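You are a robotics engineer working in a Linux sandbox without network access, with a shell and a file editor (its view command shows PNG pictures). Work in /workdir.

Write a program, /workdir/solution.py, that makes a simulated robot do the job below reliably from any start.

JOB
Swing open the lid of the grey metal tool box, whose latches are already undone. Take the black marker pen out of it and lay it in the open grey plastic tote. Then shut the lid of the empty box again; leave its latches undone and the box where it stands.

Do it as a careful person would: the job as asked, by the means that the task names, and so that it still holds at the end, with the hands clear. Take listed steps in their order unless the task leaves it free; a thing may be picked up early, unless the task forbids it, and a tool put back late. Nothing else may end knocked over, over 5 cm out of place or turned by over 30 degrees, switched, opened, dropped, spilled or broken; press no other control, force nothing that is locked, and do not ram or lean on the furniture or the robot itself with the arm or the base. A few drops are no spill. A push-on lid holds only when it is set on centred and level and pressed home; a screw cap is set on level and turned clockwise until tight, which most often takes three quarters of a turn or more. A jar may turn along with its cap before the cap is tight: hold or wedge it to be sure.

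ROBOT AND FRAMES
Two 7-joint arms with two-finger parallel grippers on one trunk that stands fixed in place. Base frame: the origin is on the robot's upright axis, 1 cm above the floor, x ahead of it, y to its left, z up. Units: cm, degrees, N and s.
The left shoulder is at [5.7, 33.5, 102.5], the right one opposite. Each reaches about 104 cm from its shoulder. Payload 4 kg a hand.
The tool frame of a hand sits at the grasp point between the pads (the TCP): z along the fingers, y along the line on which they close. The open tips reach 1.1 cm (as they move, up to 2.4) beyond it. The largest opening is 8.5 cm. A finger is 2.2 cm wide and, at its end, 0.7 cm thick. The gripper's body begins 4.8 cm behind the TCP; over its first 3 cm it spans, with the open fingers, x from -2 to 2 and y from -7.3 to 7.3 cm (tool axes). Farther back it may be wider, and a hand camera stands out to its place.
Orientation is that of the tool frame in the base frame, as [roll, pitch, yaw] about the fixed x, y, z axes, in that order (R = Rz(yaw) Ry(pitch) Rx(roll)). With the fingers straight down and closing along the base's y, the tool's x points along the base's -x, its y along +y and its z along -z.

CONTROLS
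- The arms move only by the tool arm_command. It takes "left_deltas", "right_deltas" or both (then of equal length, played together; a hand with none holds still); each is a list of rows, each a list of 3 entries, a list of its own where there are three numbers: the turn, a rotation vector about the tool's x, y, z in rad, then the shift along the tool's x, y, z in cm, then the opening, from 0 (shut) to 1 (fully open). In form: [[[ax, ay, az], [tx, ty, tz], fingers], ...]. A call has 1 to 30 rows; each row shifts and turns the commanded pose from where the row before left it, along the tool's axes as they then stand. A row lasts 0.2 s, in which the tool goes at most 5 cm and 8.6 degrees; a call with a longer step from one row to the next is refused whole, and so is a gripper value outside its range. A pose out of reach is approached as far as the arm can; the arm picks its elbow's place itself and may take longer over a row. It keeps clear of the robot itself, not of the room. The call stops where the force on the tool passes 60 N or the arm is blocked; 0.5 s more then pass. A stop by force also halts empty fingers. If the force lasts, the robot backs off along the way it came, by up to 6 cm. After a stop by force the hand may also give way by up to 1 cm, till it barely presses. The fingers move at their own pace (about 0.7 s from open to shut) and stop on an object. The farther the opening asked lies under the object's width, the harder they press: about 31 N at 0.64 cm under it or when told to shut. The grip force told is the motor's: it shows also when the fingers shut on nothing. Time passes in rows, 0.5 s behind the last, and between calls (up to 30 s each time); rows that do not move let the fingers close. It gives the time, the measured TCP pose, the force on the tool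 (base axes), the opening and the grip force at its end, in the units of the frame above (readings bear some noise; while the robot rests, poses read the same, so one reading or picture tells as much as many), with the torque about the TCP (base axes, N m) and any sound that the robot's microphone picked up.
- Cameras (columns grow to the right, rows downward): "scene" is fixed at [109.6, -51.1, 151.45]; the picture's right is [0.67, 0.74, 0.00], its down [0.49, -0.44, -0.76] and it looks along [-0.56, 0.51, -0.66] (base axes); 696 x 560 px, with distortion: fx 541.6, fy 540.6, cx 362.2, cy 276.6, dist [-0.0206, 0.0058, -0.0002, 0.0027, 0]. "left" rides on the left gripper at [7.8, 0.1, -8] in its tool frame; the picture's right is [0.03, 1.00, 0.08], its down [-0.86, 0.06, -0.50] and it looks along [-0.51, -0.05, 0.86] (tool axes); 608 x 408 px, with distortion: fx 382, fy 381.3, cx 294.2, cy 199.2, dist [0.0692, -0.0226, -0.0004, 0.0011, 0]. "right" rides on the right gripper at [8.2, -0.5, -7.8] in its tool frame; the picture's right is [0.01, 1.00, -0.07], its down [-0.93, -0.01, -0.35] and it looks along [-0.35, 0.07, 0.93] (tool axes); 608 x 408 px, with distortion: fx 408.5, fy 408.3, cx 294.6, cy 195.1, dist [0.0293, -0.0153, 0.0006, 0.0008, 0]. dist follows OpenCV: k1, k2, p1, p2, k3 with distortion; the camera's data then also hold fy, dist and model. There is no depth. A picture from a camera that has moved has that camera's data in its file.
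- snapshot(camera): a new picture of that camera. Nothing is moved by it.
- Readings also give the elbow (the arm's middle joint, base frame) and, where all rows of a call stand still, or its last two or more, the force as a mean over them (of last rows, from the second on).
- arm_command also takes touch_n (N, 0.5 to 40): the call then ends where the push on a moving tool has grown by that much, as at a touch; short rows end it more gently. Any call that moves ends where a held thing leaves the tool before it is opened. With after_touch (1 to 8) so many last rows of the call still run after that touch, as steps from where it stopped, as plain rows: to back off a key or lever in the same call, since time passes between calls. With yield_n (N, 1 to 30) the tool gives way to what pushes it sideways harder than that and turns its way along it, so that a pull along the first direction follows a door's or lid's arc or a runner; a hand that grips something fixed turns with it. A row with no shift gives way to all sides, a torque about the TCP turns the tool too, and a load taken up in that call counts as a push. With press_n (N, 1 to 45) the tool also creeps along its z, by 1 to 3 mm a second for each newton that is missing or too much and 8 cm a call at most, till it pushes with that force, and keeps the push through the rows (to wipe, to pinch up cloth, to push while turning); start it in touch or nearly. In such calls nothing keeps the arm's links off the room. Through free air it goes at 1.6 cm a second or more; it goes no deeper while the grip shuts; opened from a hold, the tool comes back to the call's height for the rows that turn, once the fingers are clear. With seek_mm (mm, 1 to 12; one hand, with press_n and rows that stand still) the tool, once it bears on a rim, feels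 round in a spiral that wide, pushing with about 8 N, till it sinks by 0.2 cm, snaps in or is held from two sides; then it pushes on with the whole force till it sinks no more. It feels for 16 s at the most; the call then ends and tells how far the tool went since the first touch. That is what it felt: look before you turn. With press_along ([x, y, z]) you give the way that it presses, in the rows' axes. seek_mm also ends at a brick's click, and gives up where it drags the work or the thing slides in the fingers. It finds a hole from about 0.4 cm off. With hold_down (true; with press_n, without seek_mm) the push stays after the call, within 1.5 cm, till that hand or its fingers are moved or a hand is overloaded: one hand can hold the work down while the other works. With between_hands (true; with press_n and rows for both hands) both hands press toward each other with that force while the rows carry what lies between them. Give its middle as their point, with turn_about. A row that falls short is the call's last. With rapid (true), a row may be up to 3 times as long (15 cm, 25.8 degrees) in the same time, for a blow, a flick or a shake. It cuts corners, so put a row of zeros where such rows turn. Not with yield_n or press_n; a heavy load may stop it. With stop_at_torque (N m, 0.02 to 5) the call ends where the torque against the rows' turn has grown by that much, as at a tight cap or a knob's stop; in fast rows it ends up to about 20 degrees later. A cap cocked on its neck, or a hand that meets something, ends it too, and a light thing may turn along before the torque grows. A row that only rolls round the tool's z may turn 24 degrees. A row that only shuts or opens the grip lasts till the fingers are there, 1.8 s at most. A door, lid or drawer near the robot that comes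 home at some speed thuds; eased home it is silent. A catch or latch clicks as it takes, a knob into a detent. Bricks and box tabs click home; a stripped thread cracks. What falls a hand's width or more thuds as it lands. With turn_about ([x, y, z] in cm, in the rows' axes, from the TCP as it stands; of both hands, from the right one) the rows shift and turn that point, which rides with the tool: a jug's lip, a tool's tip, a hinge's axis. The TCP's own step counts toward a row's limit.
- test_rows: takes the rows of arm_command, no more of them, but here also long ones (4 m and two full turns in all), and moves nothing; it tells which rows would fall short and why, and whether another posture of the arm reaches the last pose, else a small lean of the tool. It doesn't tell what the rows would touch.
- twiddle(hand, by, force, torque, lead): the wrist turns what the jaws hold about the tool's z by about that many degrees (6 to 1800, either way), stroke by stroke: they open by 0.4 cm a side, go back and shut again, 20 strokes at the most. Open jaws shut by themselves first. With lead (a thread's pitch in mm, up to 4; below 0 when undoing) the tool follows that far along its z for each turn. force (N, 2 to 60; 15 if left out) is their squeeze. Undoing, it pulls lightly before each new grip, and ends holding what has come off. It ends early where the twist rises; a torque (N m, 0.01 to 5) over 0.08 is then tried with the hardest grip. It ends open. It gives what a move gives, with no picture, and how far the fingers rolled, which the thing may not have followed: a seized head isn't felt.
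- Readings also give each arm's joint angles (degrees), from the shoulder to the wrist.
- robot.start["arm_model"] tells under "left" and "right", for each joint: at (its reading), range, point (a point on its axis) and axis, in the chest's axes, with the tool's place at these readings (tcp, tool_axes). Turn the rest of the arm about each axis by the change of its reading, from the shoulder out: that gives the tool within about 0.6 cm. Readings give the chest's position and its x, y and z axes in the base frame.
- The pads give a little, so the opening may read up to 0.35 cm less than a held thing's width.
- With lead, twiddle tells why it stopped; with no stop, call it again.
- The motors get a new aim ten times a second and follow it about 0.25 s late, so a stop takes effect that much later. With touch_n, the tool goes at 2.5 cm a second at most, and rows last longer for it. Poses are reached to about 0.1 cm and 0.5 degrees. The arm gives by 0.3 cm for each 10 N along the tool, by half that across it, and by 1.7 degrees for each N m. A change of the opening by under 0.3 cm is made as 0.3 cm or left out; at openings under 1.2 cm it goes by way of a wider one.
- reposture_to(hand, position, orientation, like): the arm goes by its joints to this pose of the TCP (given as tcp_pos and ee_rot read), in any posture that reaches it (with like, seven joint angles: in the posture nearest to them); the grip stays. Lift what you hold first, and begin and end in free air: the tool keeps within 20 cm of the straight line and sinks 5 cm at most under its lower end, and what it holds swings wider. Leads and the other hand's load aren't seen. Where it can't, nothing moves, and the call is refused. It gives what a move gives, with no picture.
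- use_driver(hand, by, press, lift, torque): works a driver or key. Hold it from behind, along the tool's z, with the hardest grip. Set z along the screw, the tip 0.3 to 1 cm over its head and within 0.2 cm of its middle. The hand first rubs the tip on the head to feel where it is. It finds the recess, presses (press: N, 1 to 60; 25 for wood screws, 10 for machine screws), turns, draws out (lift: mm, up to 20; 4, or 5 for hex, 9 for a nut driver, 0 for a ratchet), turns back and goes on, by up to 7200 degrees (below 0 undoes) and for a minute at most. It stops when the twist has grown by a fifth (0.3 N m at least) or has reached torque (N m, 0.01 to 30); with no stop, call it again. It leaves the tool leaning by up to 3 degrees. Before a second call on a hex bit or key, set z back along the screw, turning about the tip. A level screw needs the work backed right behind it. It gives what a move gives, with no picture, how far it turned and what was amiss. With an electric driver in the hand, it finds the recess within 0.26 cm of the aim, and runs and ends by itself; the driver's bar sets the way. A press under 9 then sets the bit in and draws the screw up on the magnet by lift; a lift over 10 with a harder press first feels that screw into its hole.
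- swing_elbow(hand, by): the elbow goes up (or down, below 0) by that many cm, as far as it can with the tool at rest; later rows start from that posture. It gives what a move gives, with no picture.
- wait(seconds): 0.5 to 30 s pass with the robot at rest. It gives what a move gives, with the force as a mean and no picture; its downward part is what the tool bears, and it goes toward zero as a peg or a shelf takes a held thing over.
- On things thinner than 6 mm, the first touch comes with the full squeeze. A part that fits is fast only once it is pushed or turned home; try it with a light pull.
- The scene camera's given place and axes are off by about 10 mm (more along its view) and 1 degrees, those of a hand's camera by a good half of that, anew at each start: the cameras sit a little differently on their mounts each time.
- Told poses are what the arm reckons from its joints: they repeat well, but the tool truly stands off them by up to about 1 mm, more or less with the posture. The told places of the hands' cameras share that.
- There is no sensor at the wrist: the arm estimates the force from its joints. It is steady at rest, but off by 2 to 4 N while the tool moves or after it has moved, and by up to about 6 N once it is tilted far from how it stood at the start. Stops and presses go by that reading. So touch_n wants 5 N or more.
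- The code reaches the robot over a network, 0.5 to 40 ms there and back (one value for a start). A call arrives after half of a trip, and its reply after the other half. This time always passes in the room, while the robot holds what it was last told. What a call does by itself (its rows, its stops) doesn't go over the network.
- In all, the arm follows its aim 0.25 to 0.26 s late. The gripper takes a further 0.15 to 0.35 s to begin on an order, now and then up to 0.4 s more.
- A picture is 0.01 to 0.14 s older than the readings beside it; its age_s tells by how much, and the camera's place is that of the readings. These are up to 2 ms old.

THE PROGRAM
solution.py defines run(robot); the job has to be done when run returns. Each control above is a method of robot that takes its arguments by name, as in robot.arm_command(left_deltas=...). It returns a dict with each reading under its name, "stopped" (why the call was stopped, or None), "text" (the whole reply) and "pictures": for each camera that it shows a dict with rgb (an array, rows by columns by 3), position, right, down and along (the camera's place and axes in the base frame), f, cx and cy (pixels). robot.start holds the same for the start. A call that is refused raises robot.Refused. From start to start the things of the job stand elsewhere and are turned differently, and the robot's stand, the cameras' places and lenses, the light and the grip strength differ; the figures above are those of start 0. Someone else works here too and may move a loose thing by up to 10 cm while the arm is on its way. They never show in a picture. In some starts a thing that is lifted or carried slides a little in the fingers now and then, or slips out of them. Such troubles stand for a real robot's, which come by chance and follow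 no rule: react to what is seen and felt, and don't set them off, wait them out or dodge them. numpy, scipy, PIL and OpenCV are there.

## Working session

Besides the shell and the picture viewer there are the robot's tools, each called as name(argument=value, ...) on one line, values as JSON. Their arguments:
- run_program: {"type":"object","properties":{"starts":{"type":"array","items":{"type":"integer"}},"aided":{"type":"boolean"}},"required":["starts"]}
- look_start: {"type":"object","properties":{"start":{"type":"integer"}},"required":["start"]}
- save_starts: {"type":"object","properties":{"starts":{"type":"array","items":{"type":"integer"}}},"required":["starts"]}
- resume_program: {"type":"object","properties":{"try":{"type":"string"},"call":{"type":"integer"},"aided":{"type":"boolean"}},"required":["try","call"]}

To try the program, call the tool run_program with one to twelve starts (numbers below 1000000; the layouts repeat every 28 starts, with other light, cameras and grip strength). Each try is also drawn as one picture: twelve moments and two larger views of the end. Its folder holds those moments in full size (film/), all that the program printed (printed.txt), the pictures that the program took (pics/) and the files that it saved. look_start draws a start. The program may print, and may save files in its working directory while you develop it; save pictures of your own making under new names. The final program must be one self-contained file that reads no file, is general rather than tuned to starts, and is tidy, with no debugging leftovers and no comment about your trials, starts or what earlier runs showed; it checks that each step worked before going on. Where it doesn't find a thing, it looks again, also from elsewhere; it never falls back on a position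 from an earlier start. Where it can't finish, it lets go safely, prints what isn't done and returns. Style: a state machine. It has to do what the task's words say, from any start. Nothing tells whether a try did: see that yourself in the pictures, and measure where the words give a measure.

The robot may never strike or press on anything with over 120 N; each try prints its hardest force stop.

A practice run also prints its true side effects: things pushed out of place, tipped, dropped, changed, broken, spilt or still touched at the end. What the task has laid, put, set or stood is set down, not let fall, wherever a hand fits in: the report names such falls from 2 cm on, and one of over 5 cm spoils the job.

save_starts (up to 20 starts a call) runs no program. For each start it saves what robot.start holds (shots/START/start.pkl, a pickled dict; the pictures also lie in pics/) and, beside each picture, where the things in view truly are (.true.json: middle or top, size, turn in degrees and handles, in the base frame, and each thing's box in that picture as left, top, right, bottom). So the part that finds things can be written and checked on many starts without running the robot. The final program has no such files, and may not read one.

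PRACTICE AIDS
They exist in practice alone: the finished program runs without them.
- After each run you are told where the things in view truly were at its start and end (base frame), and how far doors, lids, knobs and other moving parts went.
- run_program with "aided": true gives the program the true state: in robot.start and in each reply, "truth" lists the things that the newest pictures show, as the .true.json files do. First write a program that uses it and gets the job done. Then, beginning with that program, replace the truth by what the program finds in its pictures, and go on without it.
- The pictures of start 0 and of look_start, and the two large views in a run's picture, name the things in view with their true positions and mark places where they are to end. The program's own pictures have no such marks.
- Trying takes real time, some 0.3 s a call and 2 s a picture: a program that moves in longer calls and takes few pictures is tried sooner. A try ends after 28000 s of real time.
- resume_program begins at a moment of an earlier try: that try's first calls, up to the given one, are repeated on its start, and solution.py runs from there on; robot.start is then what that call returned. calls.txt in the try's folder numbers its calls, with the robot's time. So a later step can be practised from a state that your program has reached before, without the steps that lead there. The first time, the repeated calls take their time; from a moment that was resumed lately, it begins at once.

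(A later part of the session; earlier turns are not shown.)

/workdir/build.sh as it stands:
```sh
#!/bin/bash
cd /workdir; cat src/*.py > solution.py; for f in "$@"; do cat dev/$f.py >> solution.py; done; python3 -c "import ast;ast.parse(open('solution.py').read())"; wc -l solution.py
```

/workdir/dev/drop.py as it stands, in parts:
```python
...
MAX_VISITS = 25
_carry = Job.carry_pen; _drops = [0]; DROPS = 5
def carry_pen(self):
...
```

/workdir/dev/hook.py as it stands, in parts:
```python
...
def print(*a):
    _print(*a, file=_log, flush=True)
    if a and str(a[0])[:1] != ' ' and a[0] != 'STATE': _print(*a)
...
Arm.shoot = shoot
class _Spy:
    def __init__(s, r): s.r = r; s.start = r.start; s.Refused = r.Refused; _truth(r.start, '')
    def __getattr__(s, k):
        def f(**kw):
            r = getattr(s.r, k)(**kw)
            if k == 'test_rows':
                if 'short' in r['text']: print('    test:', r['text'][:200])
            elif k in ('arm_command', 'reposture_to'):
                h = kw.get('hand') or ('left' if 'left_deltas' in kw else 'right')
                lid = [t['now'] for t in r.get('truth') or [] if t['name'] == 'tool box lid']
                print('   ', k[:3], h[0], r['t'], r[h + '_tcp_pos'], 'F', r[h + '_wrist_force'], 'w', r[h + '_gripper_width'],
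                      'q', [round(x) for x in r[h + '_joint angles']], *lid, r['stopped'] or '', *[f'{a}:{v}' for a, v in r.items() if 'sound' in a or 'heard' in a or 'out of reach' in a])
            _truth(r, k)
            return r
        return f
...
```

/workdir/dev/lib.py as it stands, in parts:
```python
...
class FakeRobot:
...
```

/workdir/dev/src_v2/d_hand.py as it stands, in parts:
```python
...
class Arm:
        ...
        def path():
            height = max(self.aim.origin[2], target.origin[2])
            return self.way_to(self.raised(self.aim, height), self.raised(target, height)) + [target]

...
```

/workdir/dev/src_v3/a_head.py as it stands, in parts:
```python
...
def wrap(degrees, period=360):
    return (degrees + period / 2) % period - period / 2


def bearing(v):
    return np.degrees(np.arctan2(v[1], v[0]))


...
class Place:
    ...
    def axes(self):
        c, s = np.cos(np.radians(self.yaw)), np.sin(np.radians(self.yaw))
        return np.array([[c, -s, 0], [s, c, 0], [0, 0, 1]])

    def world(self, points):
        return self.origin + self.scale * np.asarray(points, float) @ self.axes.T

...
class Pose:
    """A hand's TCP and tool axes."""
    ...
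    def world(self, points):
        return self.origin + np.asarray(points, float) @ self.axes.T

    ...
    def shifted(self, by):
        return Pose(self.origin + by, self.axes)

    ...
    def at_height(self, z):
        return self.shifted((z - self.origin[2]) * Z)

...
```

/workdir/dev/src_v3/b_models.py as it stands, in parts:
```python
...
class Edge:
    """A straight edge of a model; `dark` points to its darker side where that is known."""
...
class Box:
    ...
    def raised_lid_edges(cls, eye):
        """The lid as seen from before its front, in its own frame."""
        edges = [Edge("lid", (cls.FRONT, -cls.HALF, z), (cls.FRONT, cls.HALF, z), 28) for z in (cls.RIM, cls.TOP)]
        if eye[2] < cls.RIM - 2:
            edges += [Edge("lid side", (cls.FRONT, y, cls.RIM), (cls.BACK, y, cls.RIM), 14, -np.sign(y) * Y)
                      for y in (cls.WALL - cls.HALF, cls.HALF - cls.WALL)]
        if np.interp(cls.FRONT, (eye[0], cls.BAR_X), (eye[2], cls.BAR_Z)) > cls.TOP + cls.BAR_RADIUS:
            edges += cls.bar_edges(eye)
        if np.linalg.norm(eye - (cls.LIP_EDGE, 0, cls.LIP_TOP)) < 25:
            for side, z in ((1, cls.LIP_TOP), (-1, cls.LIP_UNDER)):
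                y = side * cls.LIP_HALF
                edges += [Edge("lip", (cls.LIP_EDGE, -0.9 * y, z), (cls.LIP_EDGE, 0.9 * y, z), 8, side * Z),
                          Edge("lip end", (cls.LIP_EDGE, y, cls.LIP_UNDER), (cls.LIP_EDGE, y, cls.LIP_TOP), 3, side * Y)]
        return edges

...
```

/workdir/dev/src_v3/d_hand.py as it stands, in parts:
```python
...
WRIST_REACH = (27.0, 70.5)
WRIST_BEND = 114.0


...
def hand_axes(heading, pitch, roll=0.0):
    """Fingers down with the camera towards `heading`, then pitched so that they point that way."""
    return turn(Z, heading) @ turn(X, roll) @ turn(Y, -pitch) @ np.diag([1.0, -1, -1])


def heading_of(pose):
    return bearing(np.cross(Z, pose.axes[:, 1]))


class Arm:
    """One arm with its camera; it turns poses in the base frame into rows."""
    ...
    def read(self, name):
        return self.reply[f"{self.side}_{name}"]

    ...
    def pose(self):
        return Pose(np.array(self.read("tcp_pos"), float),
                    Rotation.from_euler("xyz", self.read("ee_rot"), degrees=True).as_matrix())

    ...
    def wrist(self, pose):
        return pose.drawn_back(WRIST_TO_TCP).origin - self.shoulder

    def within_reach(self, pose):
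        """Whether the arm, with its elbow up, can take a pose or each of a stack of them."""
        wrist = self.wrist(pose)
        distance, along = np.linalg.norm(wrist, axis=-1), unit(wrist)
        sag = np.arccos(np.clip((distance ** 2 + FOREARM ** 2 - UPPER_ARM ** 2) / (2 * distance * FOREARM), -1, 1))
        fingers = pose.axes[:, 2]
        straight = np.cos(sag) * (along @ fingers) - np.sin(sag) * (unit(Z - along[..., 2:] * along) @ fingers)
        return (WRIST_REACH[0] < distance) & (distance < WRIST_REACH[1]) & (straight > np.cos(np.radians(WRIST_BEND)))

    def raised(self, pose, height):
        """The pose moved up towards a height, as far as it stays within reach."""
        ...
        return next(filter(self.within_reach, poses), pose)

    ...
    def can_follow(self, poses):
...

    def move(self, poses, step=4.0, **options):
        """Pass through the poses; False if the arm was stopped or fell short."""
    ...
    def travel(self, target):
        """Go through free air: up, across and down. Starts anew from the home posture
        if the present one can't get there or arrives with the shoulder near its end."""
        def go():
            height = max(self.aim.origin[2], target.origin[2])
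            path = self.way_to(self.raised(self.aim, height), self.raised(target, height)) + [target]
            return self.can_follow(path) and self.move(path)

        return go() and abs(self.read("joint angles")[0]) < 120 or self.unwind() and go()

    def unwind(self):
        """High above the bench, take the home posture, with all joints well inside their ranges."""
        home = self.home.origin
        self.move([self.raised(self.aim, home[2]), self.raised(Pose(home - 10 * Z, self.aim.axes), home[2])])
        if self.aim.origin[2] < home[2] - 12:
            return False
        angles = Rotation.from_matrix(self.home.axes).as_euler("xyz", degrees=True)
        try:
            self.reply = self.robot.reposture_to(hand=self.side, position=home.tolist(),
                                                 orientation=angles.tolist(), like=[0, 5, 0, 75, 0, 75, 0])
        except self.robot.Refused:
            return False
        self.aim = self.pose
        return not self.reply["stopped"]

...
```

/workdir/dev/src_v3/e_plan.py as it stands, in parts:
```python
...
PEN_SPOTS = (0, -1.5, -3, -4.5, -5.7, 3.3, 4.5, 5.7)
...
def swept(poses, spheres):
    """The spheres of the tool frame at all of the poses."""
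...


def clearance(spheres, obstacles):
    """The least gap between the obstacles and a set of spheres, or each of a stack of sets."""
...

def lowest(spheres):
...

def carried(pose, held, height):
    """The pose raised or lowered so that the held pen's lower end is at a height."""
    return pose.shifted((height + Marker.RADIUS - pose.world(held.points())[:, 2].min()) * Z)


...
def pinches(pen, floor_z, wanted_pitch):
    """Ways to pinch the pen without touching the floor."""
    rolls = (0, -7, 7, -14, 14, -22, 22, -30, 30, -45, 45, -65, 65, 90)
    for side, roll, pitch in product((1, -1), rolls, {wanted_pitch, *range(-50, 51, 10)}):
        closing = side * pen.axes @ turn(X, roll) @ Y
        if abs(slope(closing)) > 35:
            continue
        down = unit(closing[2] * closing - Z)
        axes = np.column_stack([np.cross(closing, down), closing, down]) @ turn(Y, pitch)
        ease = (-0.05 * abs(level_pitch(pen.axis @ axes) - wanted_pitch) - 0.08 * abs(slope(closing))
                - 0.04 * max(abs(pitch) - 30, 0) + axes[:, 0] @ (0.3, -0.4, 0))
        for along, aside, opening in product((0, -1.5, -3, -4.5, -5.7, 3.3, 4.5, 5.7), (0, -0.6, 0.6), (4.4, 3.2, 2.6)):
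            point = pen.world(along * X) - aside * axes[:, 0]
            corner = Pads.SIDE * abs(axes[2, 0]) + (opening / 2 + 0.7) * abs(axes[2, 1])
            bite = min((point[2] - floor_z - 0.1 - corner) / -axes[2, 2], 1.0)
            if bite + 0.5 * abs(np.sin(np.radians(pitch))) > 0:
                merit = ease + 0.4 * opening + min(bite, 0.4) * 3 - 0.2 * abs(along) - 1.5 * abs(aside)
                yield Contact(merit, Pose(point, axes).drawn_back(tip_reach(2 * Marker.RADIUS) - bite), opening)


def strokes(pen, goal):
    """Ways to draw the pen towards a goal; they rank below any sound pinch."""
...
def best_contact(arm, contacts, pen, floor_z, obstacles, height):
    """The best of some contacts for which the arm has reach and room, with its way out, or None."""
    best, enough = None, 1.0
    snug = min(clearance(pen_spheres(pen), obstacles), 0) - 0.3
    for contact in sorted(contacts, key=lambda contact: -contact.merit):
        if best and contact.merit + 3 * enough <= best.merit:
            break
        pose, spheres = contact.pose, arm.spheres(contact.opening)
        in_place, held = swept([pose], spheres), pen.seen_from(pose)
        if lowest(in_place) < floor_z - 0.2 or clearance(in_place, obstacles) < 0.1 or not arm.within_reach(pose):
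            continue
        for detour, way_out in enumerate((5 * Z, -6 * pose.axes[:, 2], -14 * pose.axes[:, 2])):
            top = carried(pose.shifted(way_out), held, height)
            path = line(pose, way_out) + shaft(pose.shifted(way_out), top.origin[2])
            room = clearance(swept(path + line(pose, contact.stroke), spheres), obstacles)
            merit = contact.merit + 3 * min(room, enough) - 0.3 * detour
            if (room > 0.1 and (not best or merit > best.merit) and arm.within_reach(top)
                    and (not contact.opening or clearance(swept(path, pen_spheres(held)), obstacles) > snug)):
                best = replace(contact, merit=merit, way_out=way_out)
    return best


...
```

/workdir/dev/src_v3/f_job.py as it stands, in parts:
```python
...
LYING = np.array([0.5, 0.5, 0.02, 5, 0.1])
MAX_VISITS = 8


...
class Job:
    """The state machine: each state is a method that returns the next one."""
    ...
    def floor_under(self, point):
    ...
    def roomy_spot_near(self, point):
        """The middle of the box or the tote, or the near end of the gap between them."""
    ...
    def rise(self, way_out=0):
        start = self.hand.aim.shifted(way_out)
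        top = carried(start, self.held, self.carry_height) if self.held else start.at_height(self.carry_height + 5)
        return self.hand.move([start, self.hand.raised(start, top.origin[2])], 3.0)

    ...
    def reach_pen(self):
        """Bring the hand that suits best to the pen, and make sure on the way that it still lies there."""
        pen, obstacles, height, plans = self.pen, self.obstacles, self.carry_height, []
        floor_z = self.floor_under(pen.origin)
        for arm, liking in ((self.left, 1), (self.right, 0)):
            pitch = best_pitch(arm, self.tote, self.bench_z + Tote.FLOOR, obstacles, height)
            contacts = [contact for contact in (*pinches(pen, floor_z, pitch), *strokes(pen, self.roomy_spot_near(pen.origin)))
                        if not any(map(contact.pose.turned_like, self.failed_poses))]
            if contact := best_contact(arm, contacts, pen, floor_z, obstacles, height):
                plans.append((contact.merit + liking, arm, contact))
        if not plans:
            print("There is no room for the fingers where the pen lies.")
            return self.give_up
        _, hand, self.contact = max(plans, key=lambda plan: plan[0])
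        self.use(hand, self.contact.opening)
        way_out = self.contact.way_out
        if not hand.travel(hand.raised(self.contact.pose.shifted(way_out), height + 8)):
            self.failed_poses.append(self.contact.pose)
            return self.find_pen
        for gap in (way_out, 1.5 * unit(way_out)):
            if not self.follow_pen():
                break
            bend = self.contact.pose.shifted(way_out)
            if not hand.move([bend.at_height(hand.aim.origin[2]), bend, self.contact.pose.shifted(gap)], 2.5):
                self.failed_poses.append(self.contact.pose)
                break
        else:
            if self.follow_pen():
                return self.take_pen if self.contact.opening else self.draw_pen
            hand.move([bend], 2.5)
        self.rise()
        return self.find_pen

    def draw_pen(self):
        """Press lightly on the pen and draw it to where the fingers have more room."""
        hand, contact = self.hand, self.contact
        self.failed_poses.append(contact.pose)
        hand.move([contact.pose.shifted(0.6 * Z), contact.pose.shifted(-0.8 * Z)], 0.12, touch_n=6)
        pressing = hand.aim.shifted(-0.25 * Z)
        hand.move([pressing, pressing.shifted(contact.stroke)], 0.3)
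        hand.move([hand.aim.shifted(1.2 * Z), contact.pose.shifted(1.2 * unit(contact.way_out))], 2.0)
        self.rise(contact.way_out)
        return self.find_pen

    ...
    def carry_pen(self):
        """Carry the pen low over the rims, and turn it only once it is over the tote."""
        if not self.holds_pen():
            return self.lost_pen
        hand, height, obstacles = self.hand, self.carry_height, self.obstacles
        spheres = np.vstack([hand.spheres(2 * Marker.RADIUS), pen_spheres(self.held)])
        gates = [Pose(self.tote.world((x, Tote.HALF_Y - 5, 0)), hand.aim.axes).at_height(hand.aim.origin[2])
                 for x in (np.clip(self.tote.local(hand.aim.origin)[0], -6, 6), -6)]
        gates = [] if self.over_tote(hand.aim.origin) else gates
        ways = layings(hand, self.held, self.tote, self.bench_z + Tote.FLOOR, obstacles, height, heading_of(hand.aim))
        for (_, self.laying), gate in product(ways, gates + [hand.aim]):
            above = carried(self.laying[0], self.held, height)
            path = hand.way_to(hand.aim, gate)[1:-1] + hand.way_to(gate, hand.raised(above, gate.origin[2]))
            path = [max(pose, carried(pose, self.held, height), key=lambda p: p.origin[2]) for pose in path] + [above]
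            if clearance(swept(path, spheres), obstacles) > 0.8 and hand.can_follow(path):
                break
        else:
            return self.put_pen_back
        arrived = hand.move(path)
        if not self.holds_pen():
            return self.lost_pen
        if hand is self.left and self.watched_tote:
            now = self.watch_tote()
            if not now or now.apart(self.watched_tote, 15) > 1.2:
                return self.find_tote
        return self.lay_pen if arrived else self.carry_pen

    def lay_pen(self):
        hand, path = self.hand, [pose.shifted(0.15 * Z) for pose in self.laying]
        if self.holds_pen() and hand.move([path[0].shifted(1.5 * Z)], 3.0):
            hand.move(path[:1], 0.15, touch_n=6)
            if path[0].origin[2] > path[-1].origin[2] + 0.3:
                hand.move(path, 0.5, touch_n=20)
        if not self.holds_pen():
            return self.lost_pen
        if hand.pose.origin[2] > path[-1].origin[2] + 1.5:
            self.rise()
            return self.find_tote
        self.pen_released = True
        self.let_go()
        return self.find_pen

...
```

```bash
cd /workdir && python3 - <<'EOF'
import re
def sub(path, old, new):
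    s=open(path).read(); assert s.count(old)==1,(path,old,s.count(old)); open(path,'w').write(s.replace(old,new))

sub('src/d_hand.py','''        home = self.home.origin
        self.move([self.raised(self.aim, home[2]), self.raised(Pose(home - 10 * Z, self.aim.axes), home[2])])
''','''        home = self.home.origin
        self.move([self.raised(self.aim, home[2]), Pose(home, hand_axes(self.twist(self.aim), 0))])
''')
sub('src/d_hand.py','''    def within_reach(self, pose):''','''    def twist(self, pose):
        """How far the camera is turned from the direction in which the arm reaches out."""
        return wrap(heading_of(pose) - bearing(self.wrist(pose)))

    def within_reach(self, pose):''')
sub('src/d_hand.py','WRIST_BEND = 114.0\n','WRIST_BEND, WRIST_TWIST = 114.0, 155.0\n')
sub('src/e_plan.py','''        if lowest(in_place) < floor_z - 0.2 or clearance(in_place, obstacles) < 0.1 or not arm.within_reach(pose):
            continue
''','''        if (lowest(in_place) < floor_z - 0.2 or clearance(in_place, obstacles) < 0.1
                or not arm.within_reach(pose) or abs(arm.twist(pose)) > WRIST_TWIST):
            continue
''')
sub('src/e_plan.py','product((0, -1.5, -3, -4.5, -5.7, 3.3, 4.5, 5.7), (0, -0.6, 0.6)','product(PEN_SPOTS, (0, -0.6, 0.6)')
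sub('src/f_job.py','''        return self.hand.move([start, self.hand.raised(start, top.origin[2])], 3.0)''',
'''        return self.hand.move([start, higher(start, top)], 3.0)''')
sub('src/e_plan.py','''def carried(pose''','''def higher(*poses):
    return max(poses, key=lambda pose: pose.origin[2])


def carried(pose''')
sub('src/f_job.py','''            path = [max(pose, carried(pose, self.held, height), key=lambda p: p.origin[2]) for pose in path] + [above]
            if clearance(swept(path, spheres), obstacles) > 0.8 and hand.can_follow(path):''',
'''            path = [higher(pose, carried(pose, self.held, height)) for pose in path] + [above]
            at_ends = clearance(swept([hand.aim, above], spheres), obstacles)
            if clearance(swept(path, spheres), obstacles) > min(0.8, at_ends - 0.1) and hand.can_follow(path):''')
sub('src/f_job.py','''        pressing = hand.aim.shifted(-0.25 * Z)
        hand.move([pressing, pressing.shifted(contact.stroke)], 0.3)
''','''        if hand.reply["stopped"]:
            hand.move([hand.aim] * 5 + [hand.aim.shifted(contact.stroke)], 0.3,
                      press_n=7, press_along=(-Z @ hand.aim.axes).tolist())
            hand.aim = hand.pose
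''')
sub('src/f_job.py','''            contacts = [contact for contact in (*pinches(pen, floor_z, pitch), *strokes(pen, self.roomy_spot_near(pen.origin)))
''','''            contacts = [contact for contact in (*pinches(pen, floor_z, pitch), *strokes(pen, roomy_spot))
''')
sub('src/f_job.py','''        floor_z = self.floor_under(pen.origin)
        for arm, liking''','''        floor_z, roomy_spot = self.floor_under(pen.origin), self.roomy_spot_near(pen.origin)
        for arm, liking''')
sub('src/f_job.py','''            if not hand.move([bend.at_height(hand.aim.origin[2]), bend, self.contact.pose.shifted(gap)], 2.5):
''','''            way_in = [bend.at_height(hand.aim.origin[2]), bend, self.contact.pose.shifted(gap)]
            if not hand.move(way_in, 1.0, touch_n=BUMP):
''')
sub('src/f_job.py','hand.move([path[0].shifted(1.5 * Z)], 3.0):','hand.move([path[0].shifted(1.5 * Z)], 1.0, touch_n=BUMP):')
sub('src/f_job.py','MAX_VISITS = 8\n','BUMP = 14\nMAX_VISITS = 8\n')
sub('src/b_models.py','''                y = side * cls.LIP_HALF
                edges += [Edge("lip", (cls.LIP_EDGE, -0.9 * y, z), (cls.LIP_EDGE, 0.9 * y, z), 8, side * Z),
                          Edge("lip end", (cls.LIP_EDGE, y, cls.LIP_UNDER), (cls.LIP_EDGE, y, cls.LIP_TOP), 3, side * Y)]''',
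'''                x, y = cls.LIP_EDGE, side * cls.LIP_HALF
                edges += [Edge("lip", (x, -0.9 * y, z), (x, 0.9 * y, z), 8, side * Z),
                          Edge("lip end", (x, y, cls.LIP_UNDER), (x, y, cls.LIP_TOP), 3, side * Y)]''')
EOF
cat > dev/stroke.py <<'EOF'


# ---- dev: practise the stroke twice before any pinch
_pinches = pinches; _draws = [0]; _draw = Job.draw_pen
def pinches(*a): return _pinches(*a) if _draws[0] >= 2 else []
def draw_pen(self): _draws[0] += 1; return _draw(self)
Job.draw_pen = draw_pen
_roomy = Job.roomy_spot_near
Job.roomy_spot_near = lambda self, p: _roomy(self, p) if _draws[0] >= 2 else (p + 5.5 * self.pen.axis * np.sign(self.pen.axis @ (self.box.world(-10 * X) - p)) if _draws[0] == 0 else p + 2.6 * self.pen.axes[:, 1])
EOF
./build.sh hook stroke; awk 'length>120{print FILENAME": "FNR": "length}' src/*.py; python3 - <<'EOF'
exec(open('/workdir/dev/lib.py').read())
a=Arm(FakeRobot(0),'left'); p=Pose(a.home.origin,hand_axes(0,0)); print(np.linalg.norm(a.wrist(p)), a.within_reach(p), a.within_reach(a.home), [ (z,bool(a.within_reach(p.shifted(-z*Z)))) for z in range(0,12)])
EOF
```

```text
1469 solution.py
69.63476143421475 False True [(0, False), (1, False), (2, False), (3, False), (4, True), (5, True), (6, True), (7, True), (8, True), (9, True), (10, True), (11, True)]
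```

```bash
cd /workdir && sed -i 's/Pose(home, hand_axes(self.twist(self.aim), 0))/Pose(home - 6 * Z, hand_axes(self.twist(self.aim), 0))/' src/d_hand.py && ./build.sh hook stroke
```

```text
1469 solution.py
```

run_program(starts=[13,45], aided=true)

```text
start 13: the program ran to its end; ended at 264 s after 157 calls; force stops 0; side effects: none; picture: runs/016_start13/film.png
truly, at the start (base frame, cm): tool box lid middle [59.7, 21.7, 90.4], turned to -0.0 degrees (shut 0.0, open 105.0); grey tote middle [62.6, -23.9, 81.1], turned -85.0 degrees; left tool box latch middle [49.5, 30.3, 84.5], turned to 80.0 degrees (shut 0.0, open 80.0); right tool box latch middle [49.8, 8.2, 84.5], turned to 80.0 degrees (shut 0.0, open 80.0); tool box middle [59.9, 21.7, 81.2], turned -179.0 degrees; adjustable spanner middle [72.6, -28.2, 85.2], turned -135.0 degrees
truly, at the end (base frame, cm): tool box lid middle [60.4, 21.8, 90.4], turned to -0.0 degrees (shut 0.0, open 105.0); marker pen middle [60.4, -19.9, 76.4], turned -70.0 degrees; grey tote middle [62.6, -23.9, 81.1], turned -85.0 degrees; left tool box latch middle [50.2, 30.3, 84.5], turned to 80.0 degrees (shut 0.0, open 80.0); right tool box latch middle [50.7, 8.2, 84.5], turned to 80.0 degrees (shut 0.0, open 80.0); tool box middle [60.7, 21.8, 81.2], turned -179.0 degrees
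truly, parts that move: tool box lid turns from 0 (shut) to 105 (open) degrees: -0 at the start, -0 to 105 on the way, -0 at the end; left tool box latch turns from 0 (shut) to 80 (open) degrees: 80 at the start, 80 to 80 on the way, 80 at the end; right tool box latch turns from 0 (shut) to 80 (open) degrees: 80 at the start, 80 to 80 on the way, 80 at the end; bench scale tare button slides from 0 (shut) to 2 (open) mm: -0 at the start, -0 to -0 on the way, -0 at the end; motor switch turns from 8 (shut) to -8 (open) degrees: 8 at the start, 8 to 8 on the way, 8 at the end; lamp switch turns from 8 (shut) to -8 (open) degrees: -8 at the start, -8 to -8 on the way, -8 at the end; reset key slides from 0 (shut) to 3 (open) mm: -0 at the start, -0 to -0 on the way, -0 at the end
Done: the pen is in the tote, the lid is shut.

start 45: the program ran to its end; ended at 308 s after 186 calls; force stops 0; side effects: none; picture: runs/016_start45/film.png
truly, at the start (base frame, cm): tool box lid middle [63.8, 19.4, 92.0], turned to -0.0 degrees (shut 0.0, open 105.0); grey tote middle [63.9, -23.3, 82.8], turned -91.0 degrees; left tool box latch middle [54.3, 28.3, 86.2], turned to 80.0 degrees (shut 0.0, open 80.0); right tool box latch middle [53.6, 6.7, 86.2], turned to 80.0 degrees (shut 0.0, open 80.0)
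truly, at the end (base frame, cm): tool box lid middle [63.9, 19.3, 92.0], turned to -0.0 degrees (shut 0.0, open 105.0); marker pen middle [63.9, -19.4, 78.4], turned -46.0 degrees; grey tote middle [63.9, -23.3, 82.8], turned -91.0 degrees; left tool box latch middle [54.4, 28.1, 86.2], turned to 80.0 degrees (shut 0.0, open 80.0); right tool box latch middle [53.7, 6.6, 86.2], turned to 80.0 degrees (shut 0.0, open 80.0); tool box middle [64.2, 19.3, 83.0], turned 178.0 degrees
truly, parts that move: tool box lid turns from 0 (shut) to 105 (open) degrees: -0 at the start, -0 to 105 on the way, -0 at the end; left tool box latch turns from 0 (shut) to 80 (open) degrees: 80 at the start, 80 to 80 on the way, 80 at the end; right tool box latch turns from 0 (shut) to 80 (open) degrees: 80 at the start, 80 to 80 on the way, 80 at the end; bench scale tare button slides from 0 (shut) to 2 (open) mm: -0 at the start, -0 to -0 on the way, -0 at the end; motor switch turns from 8 (shut) to -8 (open) degrees: 8 at the start, 8 to 8 on the way, 8 at the end; lamp switch turns from 8 (shut) to -8 (open) degrees: -8 at the start, -8 to -8 on the way, -8 at the end; reset key slides from 0 (shut) to 3 (open) mm: -0 at the start, -0 to -0 on the way, -0 at the end
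Done: the pen is in the tote, the lid is shut.
```

```bash
cd /workdir && for f in runs/016*/log.txt; do echo == $f; grep -B1 -A7 'STATE draw_pen' $f | cut -c1-170 | head -60; grep -c . $f; grep STATE $f | tr '\n' ' ' | sed 's/STATE //g'; done; sed -n 1,12p runs/016_start13/log.txt | cut -c1-170
```

```text
== runs/016_start13/log.txt
  contact left 0.1 [-89, 0, 0] 0.0 along -5.0 [-0.1  5.  -0. ] [0. 0. 5.] again False
STATE draw_pen
    arm l 114.9 [60.72, 26.98, 79.4] F [-0.5, 1.5, 1.8] w 0.0 q [-2, 49, -15, 83, 15, 50, 71] 105.0 stopped in row 19 (left hand): the force on the tool changed by as muc
    arm l 119.8 [60.64, 31.78, 79.41] F [0.1, -0.9, 4.6] w 0.0 q [-8, 49, -16, 83, 15, 50, 76] 105.0 
      TRUTH marker pen [60.7, 21.9, 76.3] -89.0 -> [60.6, 26.3, 76.3] -89.0 [75.4, 77.2]
    arm l 121.1 [60.46, 27.0, 80.37] F [0.4, 0.8, -0.1] w 0.0 q [-2, 48, -16, 83, 15, 51, 71] 105.0 
    arm l 123.0 [60.53, 26.99, 94.64] F [1.3, 0.3, -0.7] w 0.0 q [-4, 38, -18, 72, 12, 71, 74] 105.0 
STATE find_pen
    arm l 127.1 [60.11, 15.37, 111.7] F [1.1, 0.1, 0.0] w 8.47 q [18, 21, -3, 72, 5, 68, -19] 105.0 
--
  contact left -1.1 [-75, 1, -5] 0.0 along 0.0 [2.5  0.04 0.  ] [0. 0. 5.] again False
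STATE draw_pen
    arm l 155.7 [60.26, 26.4, 79.46] F [-0.4, 1.2, -0.2] w 0.0 q [3, 45, -7, 90, 10, 40, 60] 105.0 stopped in row 15 (left hand): the force on the tool changed by as much
    arm l 159.0 [62.93, 26.46, 79.32] F [1.4, 2.0, 4.2] w 0.0 q [3, 48, -8, 84, 10, 43, 61] 105.0 
      TRUTH marker pen [60.6, 26.3, 76.3] -89.0 -> [62.1, 26.3, 76.4] -89.0 [75.4, 77.5]
    arm l 160.1 [60.16, 26.38, 80.44] F [0.3, 1.2, -0.2] w 0.0 q [2, 44, -8, 90, 10, 41, 60] 105.0 
    arm l 161.8 [60.19, 26.39, 94.69] F [1.1, 0.3, -0.3] w 0.0 q [1, 34, -10, 80, 8, 62, 62] 105.0 
STATE find_pen
    arm l 165.9 [52.99, 27.13, 111.29] F [1.2, -0.2, 0.0] w 8.47 q [4, 1, -3, 101, -1, 46, -3] 105.0 
147
stand_aside find_box survey_box feel_lid open_lid check_box find_tote find_pen reach_pen draw_pen find_pen reach_pen draw_pen find_pen reach_pen take_pen carry_pen lay_pen find_pen check_box shut_lid check_box == runs/016_start45/log.txt
  contact left 0.1 [-92, 0, 0] 0.0 along -5.0 [ 0.18  5.   -0.  ] [0. 0. 5.] again True
STATE draw_pen
    arm l 135.3 [64.33, 24.46, 81.46] F [1.0, 0.9, 0.7] w 0.0 q [-16, 64, -58, 70, 53, 72, 51] 105.0 stopped in row 18 (left hand): the force on the tool changed by as mu
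    arm l 140.2 [64.45, 29.12, 81.43] F [0.2, -3.6, 5.9] w 0.0 q [-21, 64, -58, 72, 52, 71, 56] 105.0 
      TRUTH marker pen [63.9, 19.4, 78.3] -92.0 -> [64.0, 23.7, 78.3] -92.0 [77.4, 79.2]
    arm l 141.6 [64.24, 24.64, 82.28] F [-0.1, 1.7, -0.5] w 0.0 q [-16, 62, -57, 71, 51, 72, 52] 105.0 
    arm l 143.3 [64.29, 24.65, 96.3] F [1.2, 1.4, -1.1] w 0.0 q [-14, 54, -60, 58, 45, 88, 58] 105.0 
STATE find_pen
    arm l 147.2 [63.22, 13.39, 113.08] F [0.6, -0.2, 0.4] w 8.51 q [-2, 32, -48, 61, 35, 77, -40] 105.0 
--
  contact left -1.2 [118, 0, 0] 0.0 along 0.0 [ 1.5  -0.05  0.  ] [0. 0. 5.] again True
STATE draw_pen
    arm l 210.9 [64.28, 24.07, 81.46] F [-0.3, 0.7, -0.2] w 0.0 q [-1, 52, -20, 71, 18, 59, -140] 105.0 stopped in row 15 (left hand): the force on the tool changed by as
    arm l 213.6 [65.91, 23.97, 81.44] F [-0.3, 1.2, 6.2] w 0.0 q [0, 54, -19, 67, 18, 61, -139] 105.0 
      TRUTH marker pen [64.0, 23.7, 78.3] -92.0 -> [64.9, 23.7, 78.4] -92.0 [77.0, 79.7]
    arm l 214.5 [64.11, 23.79, 82.23] F [0.8, -0.5, 0.0] w 0.0 q [0, 52, -19, 72, 18, 60, -139] 105.0 
    arm l 216.3 [64.11, 23.74, 96.27] F [-0.6, 0.7, -0.6] w 0.0 q [0, 44, -21, 59, 14, 80, -136] 105.0 
STATE find_pen
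    arm l 221.4 [56.82, 24.91, 112.44] F [0.7, 1.5, 0.2] w 8.51 q [-34, 11, -52, 93, 18, 50, -25] 105.0 
167
stand_aside find_box survey_box feel_lid open_lid check_box find_tote find_pen reach_pen find_pen reach_pen draw_pen find_pen reach_pen find_pen reach_pen draw_pen find_pen reach_pen take_pen carry_pen lay_pen find_pen check_box shut_lid check_box STATE stand_aside
    arm r 3.8 [40.08, -41.6, 121.32] F [-0.8, -1.1, 0.0] w 8.53 q [-49, 13, 1, 82, -46, 111, 156] -0.0 
    arm l 5.4 [46.44, 32.74, 122.48] F [0.5, 1.0, -0.3] w 8.53 q [137, -28, 97, 58, 31, 115, 153] -0.0 
    rep l 13.8 [46.49, 32.66, 128.46] F [1.0, 0.5, -0.8] w 8.53 q [20, 1, 21, 64, -1, 95, 1] -0.0 
STATE find_box
    arm l 15.9 [54.38, 21.35, 124.64] F [1.9, 0.8, -0.2] w 8.53 q [28, 4, 13, 73, 3, 72, -11] -0.0 
    shot 1 left
STATE survey_box
    arm l 21.8 [50.62, 25.39, 114.35] F [0.3, -0.5, -0.5] w 8.53 q [29, 0, 12, 96, 12, 58, -76] -0.0 
    shot 2 left
    arm l 27.7 [49.84, 18.21, 114.23] F [0.8, 0.4, -0.8] w 8.53 q [20, 8, 5, 82, -5, 74, 64] -0.0 
    shot 3 left
```

```bash
cd /workdir && sed -i 's/Pose(home - 6 \* Z, hand_axes(self.twist/Pose(home - 9 * Z, hand_axes(self.twist/' src/d_hand.py && python3 - <<'EOF'
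s=open('dev/hook.py').read()
s=s.replace("class _Spy:","""_move = Arm.move
def move(self, poses, *a, **k):
    ok = _move(self, poses, *a, **k)
    if ok: print('        off', self.pose.origin - self.aim.origin, np.degrees(Rotation.from_matrix(self.aim.axes.T @ self.pose.axes).as_rotvec()))
    return ok
Arm.move = move
class _Spy:""")
open('dev/hook.py','w').write(s)
EOF
./build.sh hook stroke
```

```text
1475 solution.py
```

run_program(starts=[13], aided=true)

```text
start 13: the program ran to its end; ended at 334 s after 197 calls; force stops 0; side effects: none; picture: runs/017_start13/film.png
truly, at the start (base frame, cm): tool box lid middle [59.7, 21.7, 90.4], turned to -0.0 degrees (shut 0.0, open 105.0); grey tote middle [62.6, -23.9, 81.1], turned -85.0 degrees; left tool box latch middle [49.5, 30.3, 84.5], turned to 80.0 degrees (shut 0.0, open 80.0); right tool box latch middle [49.8, 8.2, 84.5], turned to 80.0 degrees (shut 0.0, open 80.0); tool box middle [59.9, 21.7, 81.2], turned -179.0 degrees; adjustable spanner middle [72.6, -28.2, 85.2], turned -135.0 degrees
truly, at the end (base frame, cm): tool box lid middle [59.9, 21.9, 90.4], turned to -0.0 degrees (shut 0.0, open 105.0); marker pen middle [62.5, -23.8, 76.4], turned -71.0 degrees; grey tote middle [62.6, -23.9, 81.1], turned -85.0 degrees; left tool box latch middle [49.7, 30.5, 84.5], turned to 80.0 degrees (shut 0.0, open 80.0); right tool box latch middle [49.9, 8.4, 84.5], turned to 80.0 degrees (shut 0.0, open 80.0); tool box middle [60.1, 21.9, 81.2], turned -179.0 degrees
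truly, parts that move: tool box lid turns from 0 (shut) to 105 (open) degrees: -0 at the start, -0 to 105 on the way, -0 at the end; left tool box latch turns from 0 (shut) to 80 (open) degrees: 80 at the start, 80 to 80 on the way, 80 at the end; right tool box latch turns from 0 (shut) to 80 (open) degrees: 80 at the start, 80 to 80 on the way, 80 at the end; bench scale tare button slides from 0 (shut) to 2 (open) mm: -0 at the start, -0 to -0 on the way, -0 at the end; motor switch turns from 8 (shut) to -8 (open) degrees: 8 at the start, 8 to 8 on the way, 8 at the end; lamp switch turns from 8 (shut) to -8 (open) degrees: -8 at the start, -8 to -8 on the way, -8 at the end; reset key slides from 0 (shut) to 3 (open) mm: -0 at the start, -0 to -0 on the way, -0 at the end
Done: the pen is in the tote, the lid is shut.
```

```bash
cd /workdir && python3 - <<'EOF'
import re
out=''
for l in open('runs/017_start13/log.txt'):
    l=l.rstrip()
    if l.startswith('STATE'): out+='\n'+l
    elif l.startswith(('    arm','    rep')): out+='\n  '+re.sub(r' F .*? q',' q',l)[4:90]
    elif 'off' in l[:12]: out+=l[6:]
print(out)
EOF
```

```text
STATE stand_aside
  arm r 3.8 [40.08, -41.6, 121.32] q [-49, 13, 1, 82, -46, 111, 156] -0.0  off [-0.05 -0.02 -0.06] [-0.26  0.25 -0.12]
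  arm l 5.4 [46.47, 32.66, 119.44] q [134, -28, 96, 65, 30, 110, 152] -0.0  off [ 0.03 -0.02 -0.05] [-0.    0.4   0.15]
  rep l 13.8 [46.45, 32.68, 128.49] q [18, 1, 19, 64, 0, 95, 0] -0.0
STATE find_box
  arm l 15.9 [54.38, 21.24, 124.61] q [26, 4, 11, 74, 3, 72, -11] -0.0  off [-0.01 -0.09  0.04] [-0.38  0.26  0.15]
STATE survey_box
  arm l 21.8 [50.64, 25.19, 114.36] q [27, -1, 11, 96, 11, 58, -75] -0.0  off [ 0.04 -0.06  0.02] [-0.21 -0.08  0.02]
  arm l 27.6 [49.77, 18.15, 114.28] q [19, 8, 3, 82, -5, 74, 64] -0.0  off [-0.   -0.02  0.04] [ 0.09 -0.07 -0.22]
  arm l 32.4 [45.57, 21.01, 109.55] q [4, -13, -21, 128, 36, 20, -51] -0.0  off [-0.01 -0.01  0.04] [-0.47  0.11  0.01]
STATE feel_lid
  arm l 38.0 [53.66, 21.6, 93.37] q [10, 30, -5, 87, 3, 62, -17] -0.0  off [ 0.06 -0.06 -0.01] [ 0.    0.1  -0.11]
  arm l 41.6 [53.65, 21.58, 92.12] q [10, 31, -5, 88, 3, 60, -17] -0.0 stopped in row 16
  arm l 42.5 [53.62, 21.69, 96.08] q [10, 28, -5, 85, 2, 66, -16] -0.0  off [ 0.02  0.03 -0.  ] [-0.1   0.2  -0.11]
  arm l 45.7 [45.49, 21.57, 93.83] q [41, 8, 12, 140, 100, 18, -126] -0.0  off [ 0.01  0.05 -0.06] [-0.19 -0.1   0.22]
STATE open_lid
  arm l 48.9 [45.5, 21.57, 93.86] q [41, 8, 12, 140, 100, 18, -125] -0.0  off [ 0.01  0.01 -0.06] [-0.19 -0.1   0.1 ]
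  arm l 51.5 [48.0, 21.61, 90.77] q [34, 16, 8, 139, 125, 19, -149] -0.0  off [-0.07 -0.04 -0.09] [-0.05 -0.1   0.06]
  arm l 53.0 [48.0, 21.61, 90.79] q [34, 16, 8, 139, 125, 19, -149] -0.0  off [-0.07 -0.04 -0.07] [-0.15 -0.1   0.06]
  arm l 59.9 [74.73, 22.1, 107.84] q [10, 41, -3, 45, 6, 74, -13] 99.9  off [-0.07  0.04 -0.2 ] [-0.16 -0.44  0.16]
  arm l 65.2 [76.37, 22.04, 107.39] q [10, 45, -2, 37, 6, 78, -12] 104.4  off [-0.14 -0.04 -0.07] [-0.19 -0.39  0.26]
  arm l 67.0 [76.44, 22.07, 107.41] q [10, 45, -2, 38, 6, 78, -12] 105.0  off [-0.07 -0.01 -0.05] [-0.16 -0.09  0.17]
  arm l 68.0 [75.04, 22.05, 111.13] q [10, 43, -2, 34, 6, 83, -12] 105.0  off [-0.09 -0.01 -0.08] [-0.16 -0.09  0.17]
STATE check_box
  arm l 70.2 [55.14, 21.18, 117.56] q [11, 5, -6, 86, 6, 59, -15] 105.0  off [-0.04  0.1  -0.1 ] [-0.48 -0.02  0.12]
STATE find_tote
  arm l 75.1 [55.41, -16.81, 117.54] q [45, 33, -13, 47, 22, 69, -38] 105.0  off [-0.15  0.06  0.07] [-0.26 -0.13 -0.14]
  arm l 78.8 [55.95, -20.38, 116.58] q [50, 42, -11, 33, 24, 78, -42] 105.0  off [-0.17  0.07  0.05] [-0.2   0.09  0.  ]
STATE find_pen
  arm l 84.7 [59.35, 15.42, 112.23] q [12, 20, -12, 72, 9, 68, -22] 105.0  off [-0.03  0.06  0.02] [-0.13  0.14  0.18]
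  arm l 89.0 [52.2, 27.06, 111.48] q [-2, 0, -8, 102, 0, 46, -4] 105.0  off [-0.09  0.07 -0.08] [-0.22  0.11 -0.01]
STATE reach_pen
  arm l 98.3 [59.93, 26.79, 97.88] q [-3, 36, -18, 70, 11, 76, 75] 105.0  off [ 0.04 -0.04 -0.11] [-0.1   0.1   0.02]
  arm l 105.6 [60.02, 26.74, 84.48] q [-3, 44, -16, 82, 14, 56, 73] 105.0  off [ 0.05 -0.02 -0.11] [-0.    0.19  0.32]
  arm l 109.0 [60.0, 26.69, 80.97] q [-2, 47, -16, 83, 14, 52, 72] 105.0  off [ 0.06 -0.12 -0.11] [-0.    0.18  0.38]
  arm l 110.9 [60.03, 26.77, 84.5] q [-3, 44, -17, 82, 14, 56, 73] 105.0  off [ 0.09 -0.04 -0.08] [-0.    0.18  0.38]
  arm l 112.4 [59.94, 26.87, 94.9] q [-4, 38, -18, 73, 12, 71, 75] 105.0  off [-0.    0.06 -0.09] [-0.    0.18  0.38]
STATE find_pen
  arm l 116.5 [59.29, 15.39, 112.16] q [17, 19, -4, 73, 5, 68, -18] 105.0  off [-0.05  0.02 -0.03] [-0.33  0.04  0.17]
  arm l 121.1 [52.34, 27.12, 111.38] q [6, 0, 0, 102, -1, 46, -3] 105.0  off [ 0.03  0.09 -0.16] [-0.33 -0.    0.33]
STATE reach_pen
  arm l 131.7 [55.65, 24.09, 97.87] q [12, 33, 4, 73, -2, 79, -42] 105.0  off [ 0.04  0.04 -0.11] [-0.36 -0.08  0.49]
  arm l 139.0 [55.55, 24.03, 84.53] q [12, 42, 4, 85, -3, 59, -41] 105.0  off [-0.04 -0.   -0.04] [-0.4  -0.12 -0.03]
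  arm l 142.4 [55.59, 24.03, 81.09] q [12, 44, 4, 86, -3, 54, -40] 105.0  off [-0.01  0.02  0.01] [-0.37 -0.09  0.25]
  arm l 144.3 [55.55, 23.98, 84.55] q [12, 41, 3, 85, -2, 59, -41] 105.0  off [-0.05 -0.03 -0.03] [-0.37  0.01  0.24]
  arm l 146.0 [55.54, 24.09, 94.99] q [12, 34, 3, 77, -2, 74, -41] 105.0  off [-0.06  0.08  0.01] [-0.37  0.01  0.24]
STATE find_pen
  arm l 150.1 [52.29, 10.46, 111.64] q [29, 8, -6, 93, 18, 52, -38] 105.0  off [-0.16  0.09  0.11] [-0.34 -0.19  0.01]
  arm l 154.5 [52.22, 27.19, 111.56] q [12, -1, 5, 103, 0, 46, -3] 105.0  off [-0.07  0.19  0.03] [-0.19  0.21  0.11]
STATE reach_pen
  arm l 166.3 [55.63, 24.08, 97.99] q [15, 33, 9, 73, -5, 79, -40] 105.0  off [0.02 0.05 0.01] [-0.17 -0.09  0.38]
  arm l 173.6 [55.49, 24.07, 84.6] q [15, 41, 8, 85, -6, 59, -39] 105.0  off [-0.1   0.03  0.03] [-0.17  0.01  0.35]
  arm l 176.9 [55.5, 24.07, 81.11] q [14, 44, 7, 87, -6, 55, -38] 105.0  off [-0.09  0.07  0.03] [-0.17 -0.09  0.24]
STATE draw_pen
  arm l 182.3 [55.65, 24.02, 79.43] q [14, 46, 7, 87, -6, 53, -38] 105.0 stopped in row 
  arm l 187.2 [56.53, 28.57, 79.42] q [9, 46, 7, 87, -6, 53, -33] 105.0  off [-0.06 -0.36 -0.01] [-0.39 -0.09  0.11]
  arm l 188.5 [55.57, 24.3, 80.34] q [15, 45, 8, 86, -6, 54, -38] 105.0  off [-0.02  0.3  -0.44] [ 0.6   0.08 -0.27]
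  arm l 190.2 [55.54, 24.24, 94.56] q [15, 35, 9, 77, -4, 74, -40] 105.0  off [-0.05  0.24 -0.42] [ 0.5   0.08 -0.17]
STATE find_pen
  arm l 194.3 [52.55, 10.47, 111.04] q [34, 8, 0, 94, 18, 51, -38] 105.0  off [-0.01  0.06 -0.49] [ 0.13 -0.19  0.06]
  arm l 198.7 [52.31, 27.1, 111.15] q [17, 0, 10, 103, 0, 46, -4] 105.0  off [-0.01  0.06 -0.38] [ 0.08 -0.19 -0.03]
STATE reach_pen
  arm l 209.9 [55.44, 23.89, 97.46] q [18, 34, 13, 74, -6, 79, -39] 105.0  off [ 0.05  0.16 -0.51] [ 0.52 -0.    0.15]
  arm l 217.1 [55.27, 24.03, 84.17] q [18, 42, 13, 85, -9, 60, -36] 105.0  off [-0.09  0.28 -0.4 ] [0.51 0.09 0.03]
  arm l 220.5 [55.21, 24.07, 80.66] q [18, 45, 12, 87, -10, 55, -36] 105.0  off [-0.1   0.34 -0.42] [ 0.49 -0.03 -0.23]
STATE draw_pen
  arm l 225.2 [55.33, 24.04, 79.48] q [18, 46, 12, 87, -10, 53, -36] 105.0 stopped in ro
  arm l 227.9 [56.81, 23.75, 79.42] q [17, 48, 12, 84, -10, 55, -36] 105.0  off [ 0.01 -0.   -0.06] [-0.11  0.09 -0.11]
  arm l 228.8 [55.14, 23.77, 80.37] q [18, 45, 12, 88, -10, 54, -35] 105.0  off [-0.15  0.04 -0.41] [ 0.01 -0.01  0.18]
  arm l 230.5 [55.16, 23.73, 94.64] q [18, 35, 14, 78, -7, 74, -37] 105.0  off [-0.13 -0.   -0.33] [ 0.01 -0.01  0.18]
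STATE find_pen
  arm l 234.6 [52.17, 27.09, 111.2] q [16, -1, 9, 103, 0, 46, -3] 105.0  off [-0.1   0.06 -0.32] [-0.28  0.1   0.24]
  arm l 238.9 [59.24, 15.41, 111.87] q [23, 19, 5, 74, 1, 67, -16] 105.0  off [-0.1   0.02 -0.31] [-0.19  0.14  0.07]
STATE reach_pen
  arm l 249.7 [57.01, 28.69, 97.71] q [-11, 39, -14, 67, -6, 85, 100] 105.0  off [-0.1   0.02 -0.27] [-0.18  0.09  0.22]
  arm l 257.5 [57.15, 28.57, 82.97] q [-11, 49, -14, 78, -4, 64, 103] 105.0  off [-0.06  0.07 -0.47] [-0.16  0.1   0.16]
  arm l 260.8 [57.16, 28.63, 79.55] q [-11, 52, -14, 79, -3, 61, 104] 105.0  off [-0.07  0.05 -0.38] [-0.19  0.09  0.26]
STATE take_pen
  arm l 264.0 [57.18, 28.59, 78.08] q [-11, 53, -14, 79, -3, 59, 104] 105.0  off [-0.04  0.01 -0.36] [-0.05  0.11  0.1 ]
  arm l 265.5 [57.2, 28.63, 78.13] q [-11, 53, -14, 80, -3, 58, 104] 105.0  off [-0.02  0.05 -0.31] [0.33 0.   0.18]
  arm l 267.2 [57.12, 28.69, 92.38] q [-11, 42, -15, 72, -5, 77, 101] 105.0  off [-0.1   0.11 -0.42] [-0.07  0.1   0.2 ]
STATE carry_pen
  arm l 271.6 [60.66, -18.87, 92.56] q [39, 60, -5, 33, -4, 73, 30] 105.0  off [-0.17  0.04 -0.25] [-0.14  0.3   0.15]
STATE lay_pen
  arm l 278.7 [60.56, -18.89, 79.39] q [38, 66, -6, 45, -4, 56, 32] 105.0  off [-0.27  0.02 -0.34] [-0.17  0.3   0.25]
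  arm l 281.4 [60.59, -18.88, 78.1] q [38, 66, -6, 46, -4, 54, 32] 105.0  off [-0.24  0.03 -0.13] [-0.07  0.3   0.25]
  arm l 283.1 [60.58, -18.87, 78.09] q [38, 66, -6, 46, -4, 54, 32] 105.0  off [-0.25  0.04 -0.14] [-0.17  0.4   0.25]
  arm l 285.0 [60.6, -18.78, 94.66] q [39, 60, -6, 29, -3, 77, 30] 105.0  off [-0.23  0.13 -0.32] [-0.07 -0.    0.25]
STATE find_pen
  arm l 287.8 [59.78, -15.2, 111.54] q [41, 40, 3, 42, -6, 71, -12] 105.0  off [-0.17  0.11 -0.28] [-0.39 -0.   -0.05]
  arm l 291.5 [53.11, -25.34, 110.88] q [60, 40, 10, 48, 6, 60, -27] 105.0  off [-0.22  0.1  -0.35] [-0.23 -0.11  0.07]
STATE check_box
  arm l 296.8 [55.23, 21.29, 117.3] q [33, 4, 19, 87, 2, 58, -12] 105.0  off [-0.03  0.18 -0.33] [-0.31 -0.12  0.16]
STATE shut_lid
  arm l 300.6 [75.31, 22.2, 110.59] q [18, 42, 23, 40, -14, 79, -4] 105.0  off [-0.09  0.03 -0.44] [-0.14 -0.1   0.09]
  arm l 303.2 [76.83, 22.07, 106.82] q [18, 44, 23, 43, -14, 74, -4] 105.0  off [-0.05 -0.01 -0.45] [-0.09 -0.1  -0.03]
  arm l 304.7 [76.87, 22.08, 107.27] q [18, 44, 23, 42, -14, 74, -4] 105.0  off [-0.01  0.   -0.  ] [-0.09  0.3  -0.03]
  arm l 311.2 [48.58, 21.83, 92.49] q [74, 19, 60, 137, 35, -6, -58] 3.9  off [ 0.01  0.13 -0.48] [-0.22  0.03 -0.1 ]
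  arm l 315.2 [48.3, 21.84, 91.11] q [74, 23, 62, 140, 33, -12, -57] -0.0 stopped in row
  arm l 316.6 [48.2, 21.79, 91.13] q [74, 23, 62, 140, 33, -12, -57] -0.0  off [-0.1  -0.05  0.02] [0. 0. 0.]
  arm l 317.4 [45.64, 21.75, 94.24] q [92, 16, 76, 141, 31, -3, -54] -0.0  off [-0.09 -0.07  0.06] [-0.1  0.  -0. ]
STATE check_box
  arm l 321.3 [55.22, 20.91, 117.6] q [146, -6, 127, 87, 12, 59, -18] -0.0  off [-0.04 -0.21 -0.  ] [ 0.02 -0.02  0.11]
  arm l 323.6 [46.39, 32.55, 119.54] q [147, -16, 134, 65, 12, 104, -21] -0.0  off [-0.05 -0.13  0.05] [0.1  0.   0.41]
  rep l 330.7 [46.45, 32.72, 128.45] q [4, 2, 4, 64, 0, 94, 0] -0.0
  arm l 333.2 [55.21, 21.04, 117.62] q [13, 5, -4, 85, 6, 59, -15] -0.0  off [-0.05 -0.08  0.02] [-0.37 -0.31 -0.08]
```

```bash
cd /workdir && python3 - <<'EOF'
def sub(path, old, new):
    s=open(path).read(); assert s.count(old)==1,(path,old,s.count(old)); open(path,'w').write(s.replace(old,new))
sub('src/d_hand.py','''        return go() and abs(''','''        if np.linalg.norm(self.pose.origin - self.aim.origin) > 0.22:
            self.aim = self.pose
        return go() and abs(''')
EOF
sed -i 's/DROPS = 5/DROPS = 4/' dev/drop.py; ./build.sh hook drop
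```

```text
1512 solution.py
```

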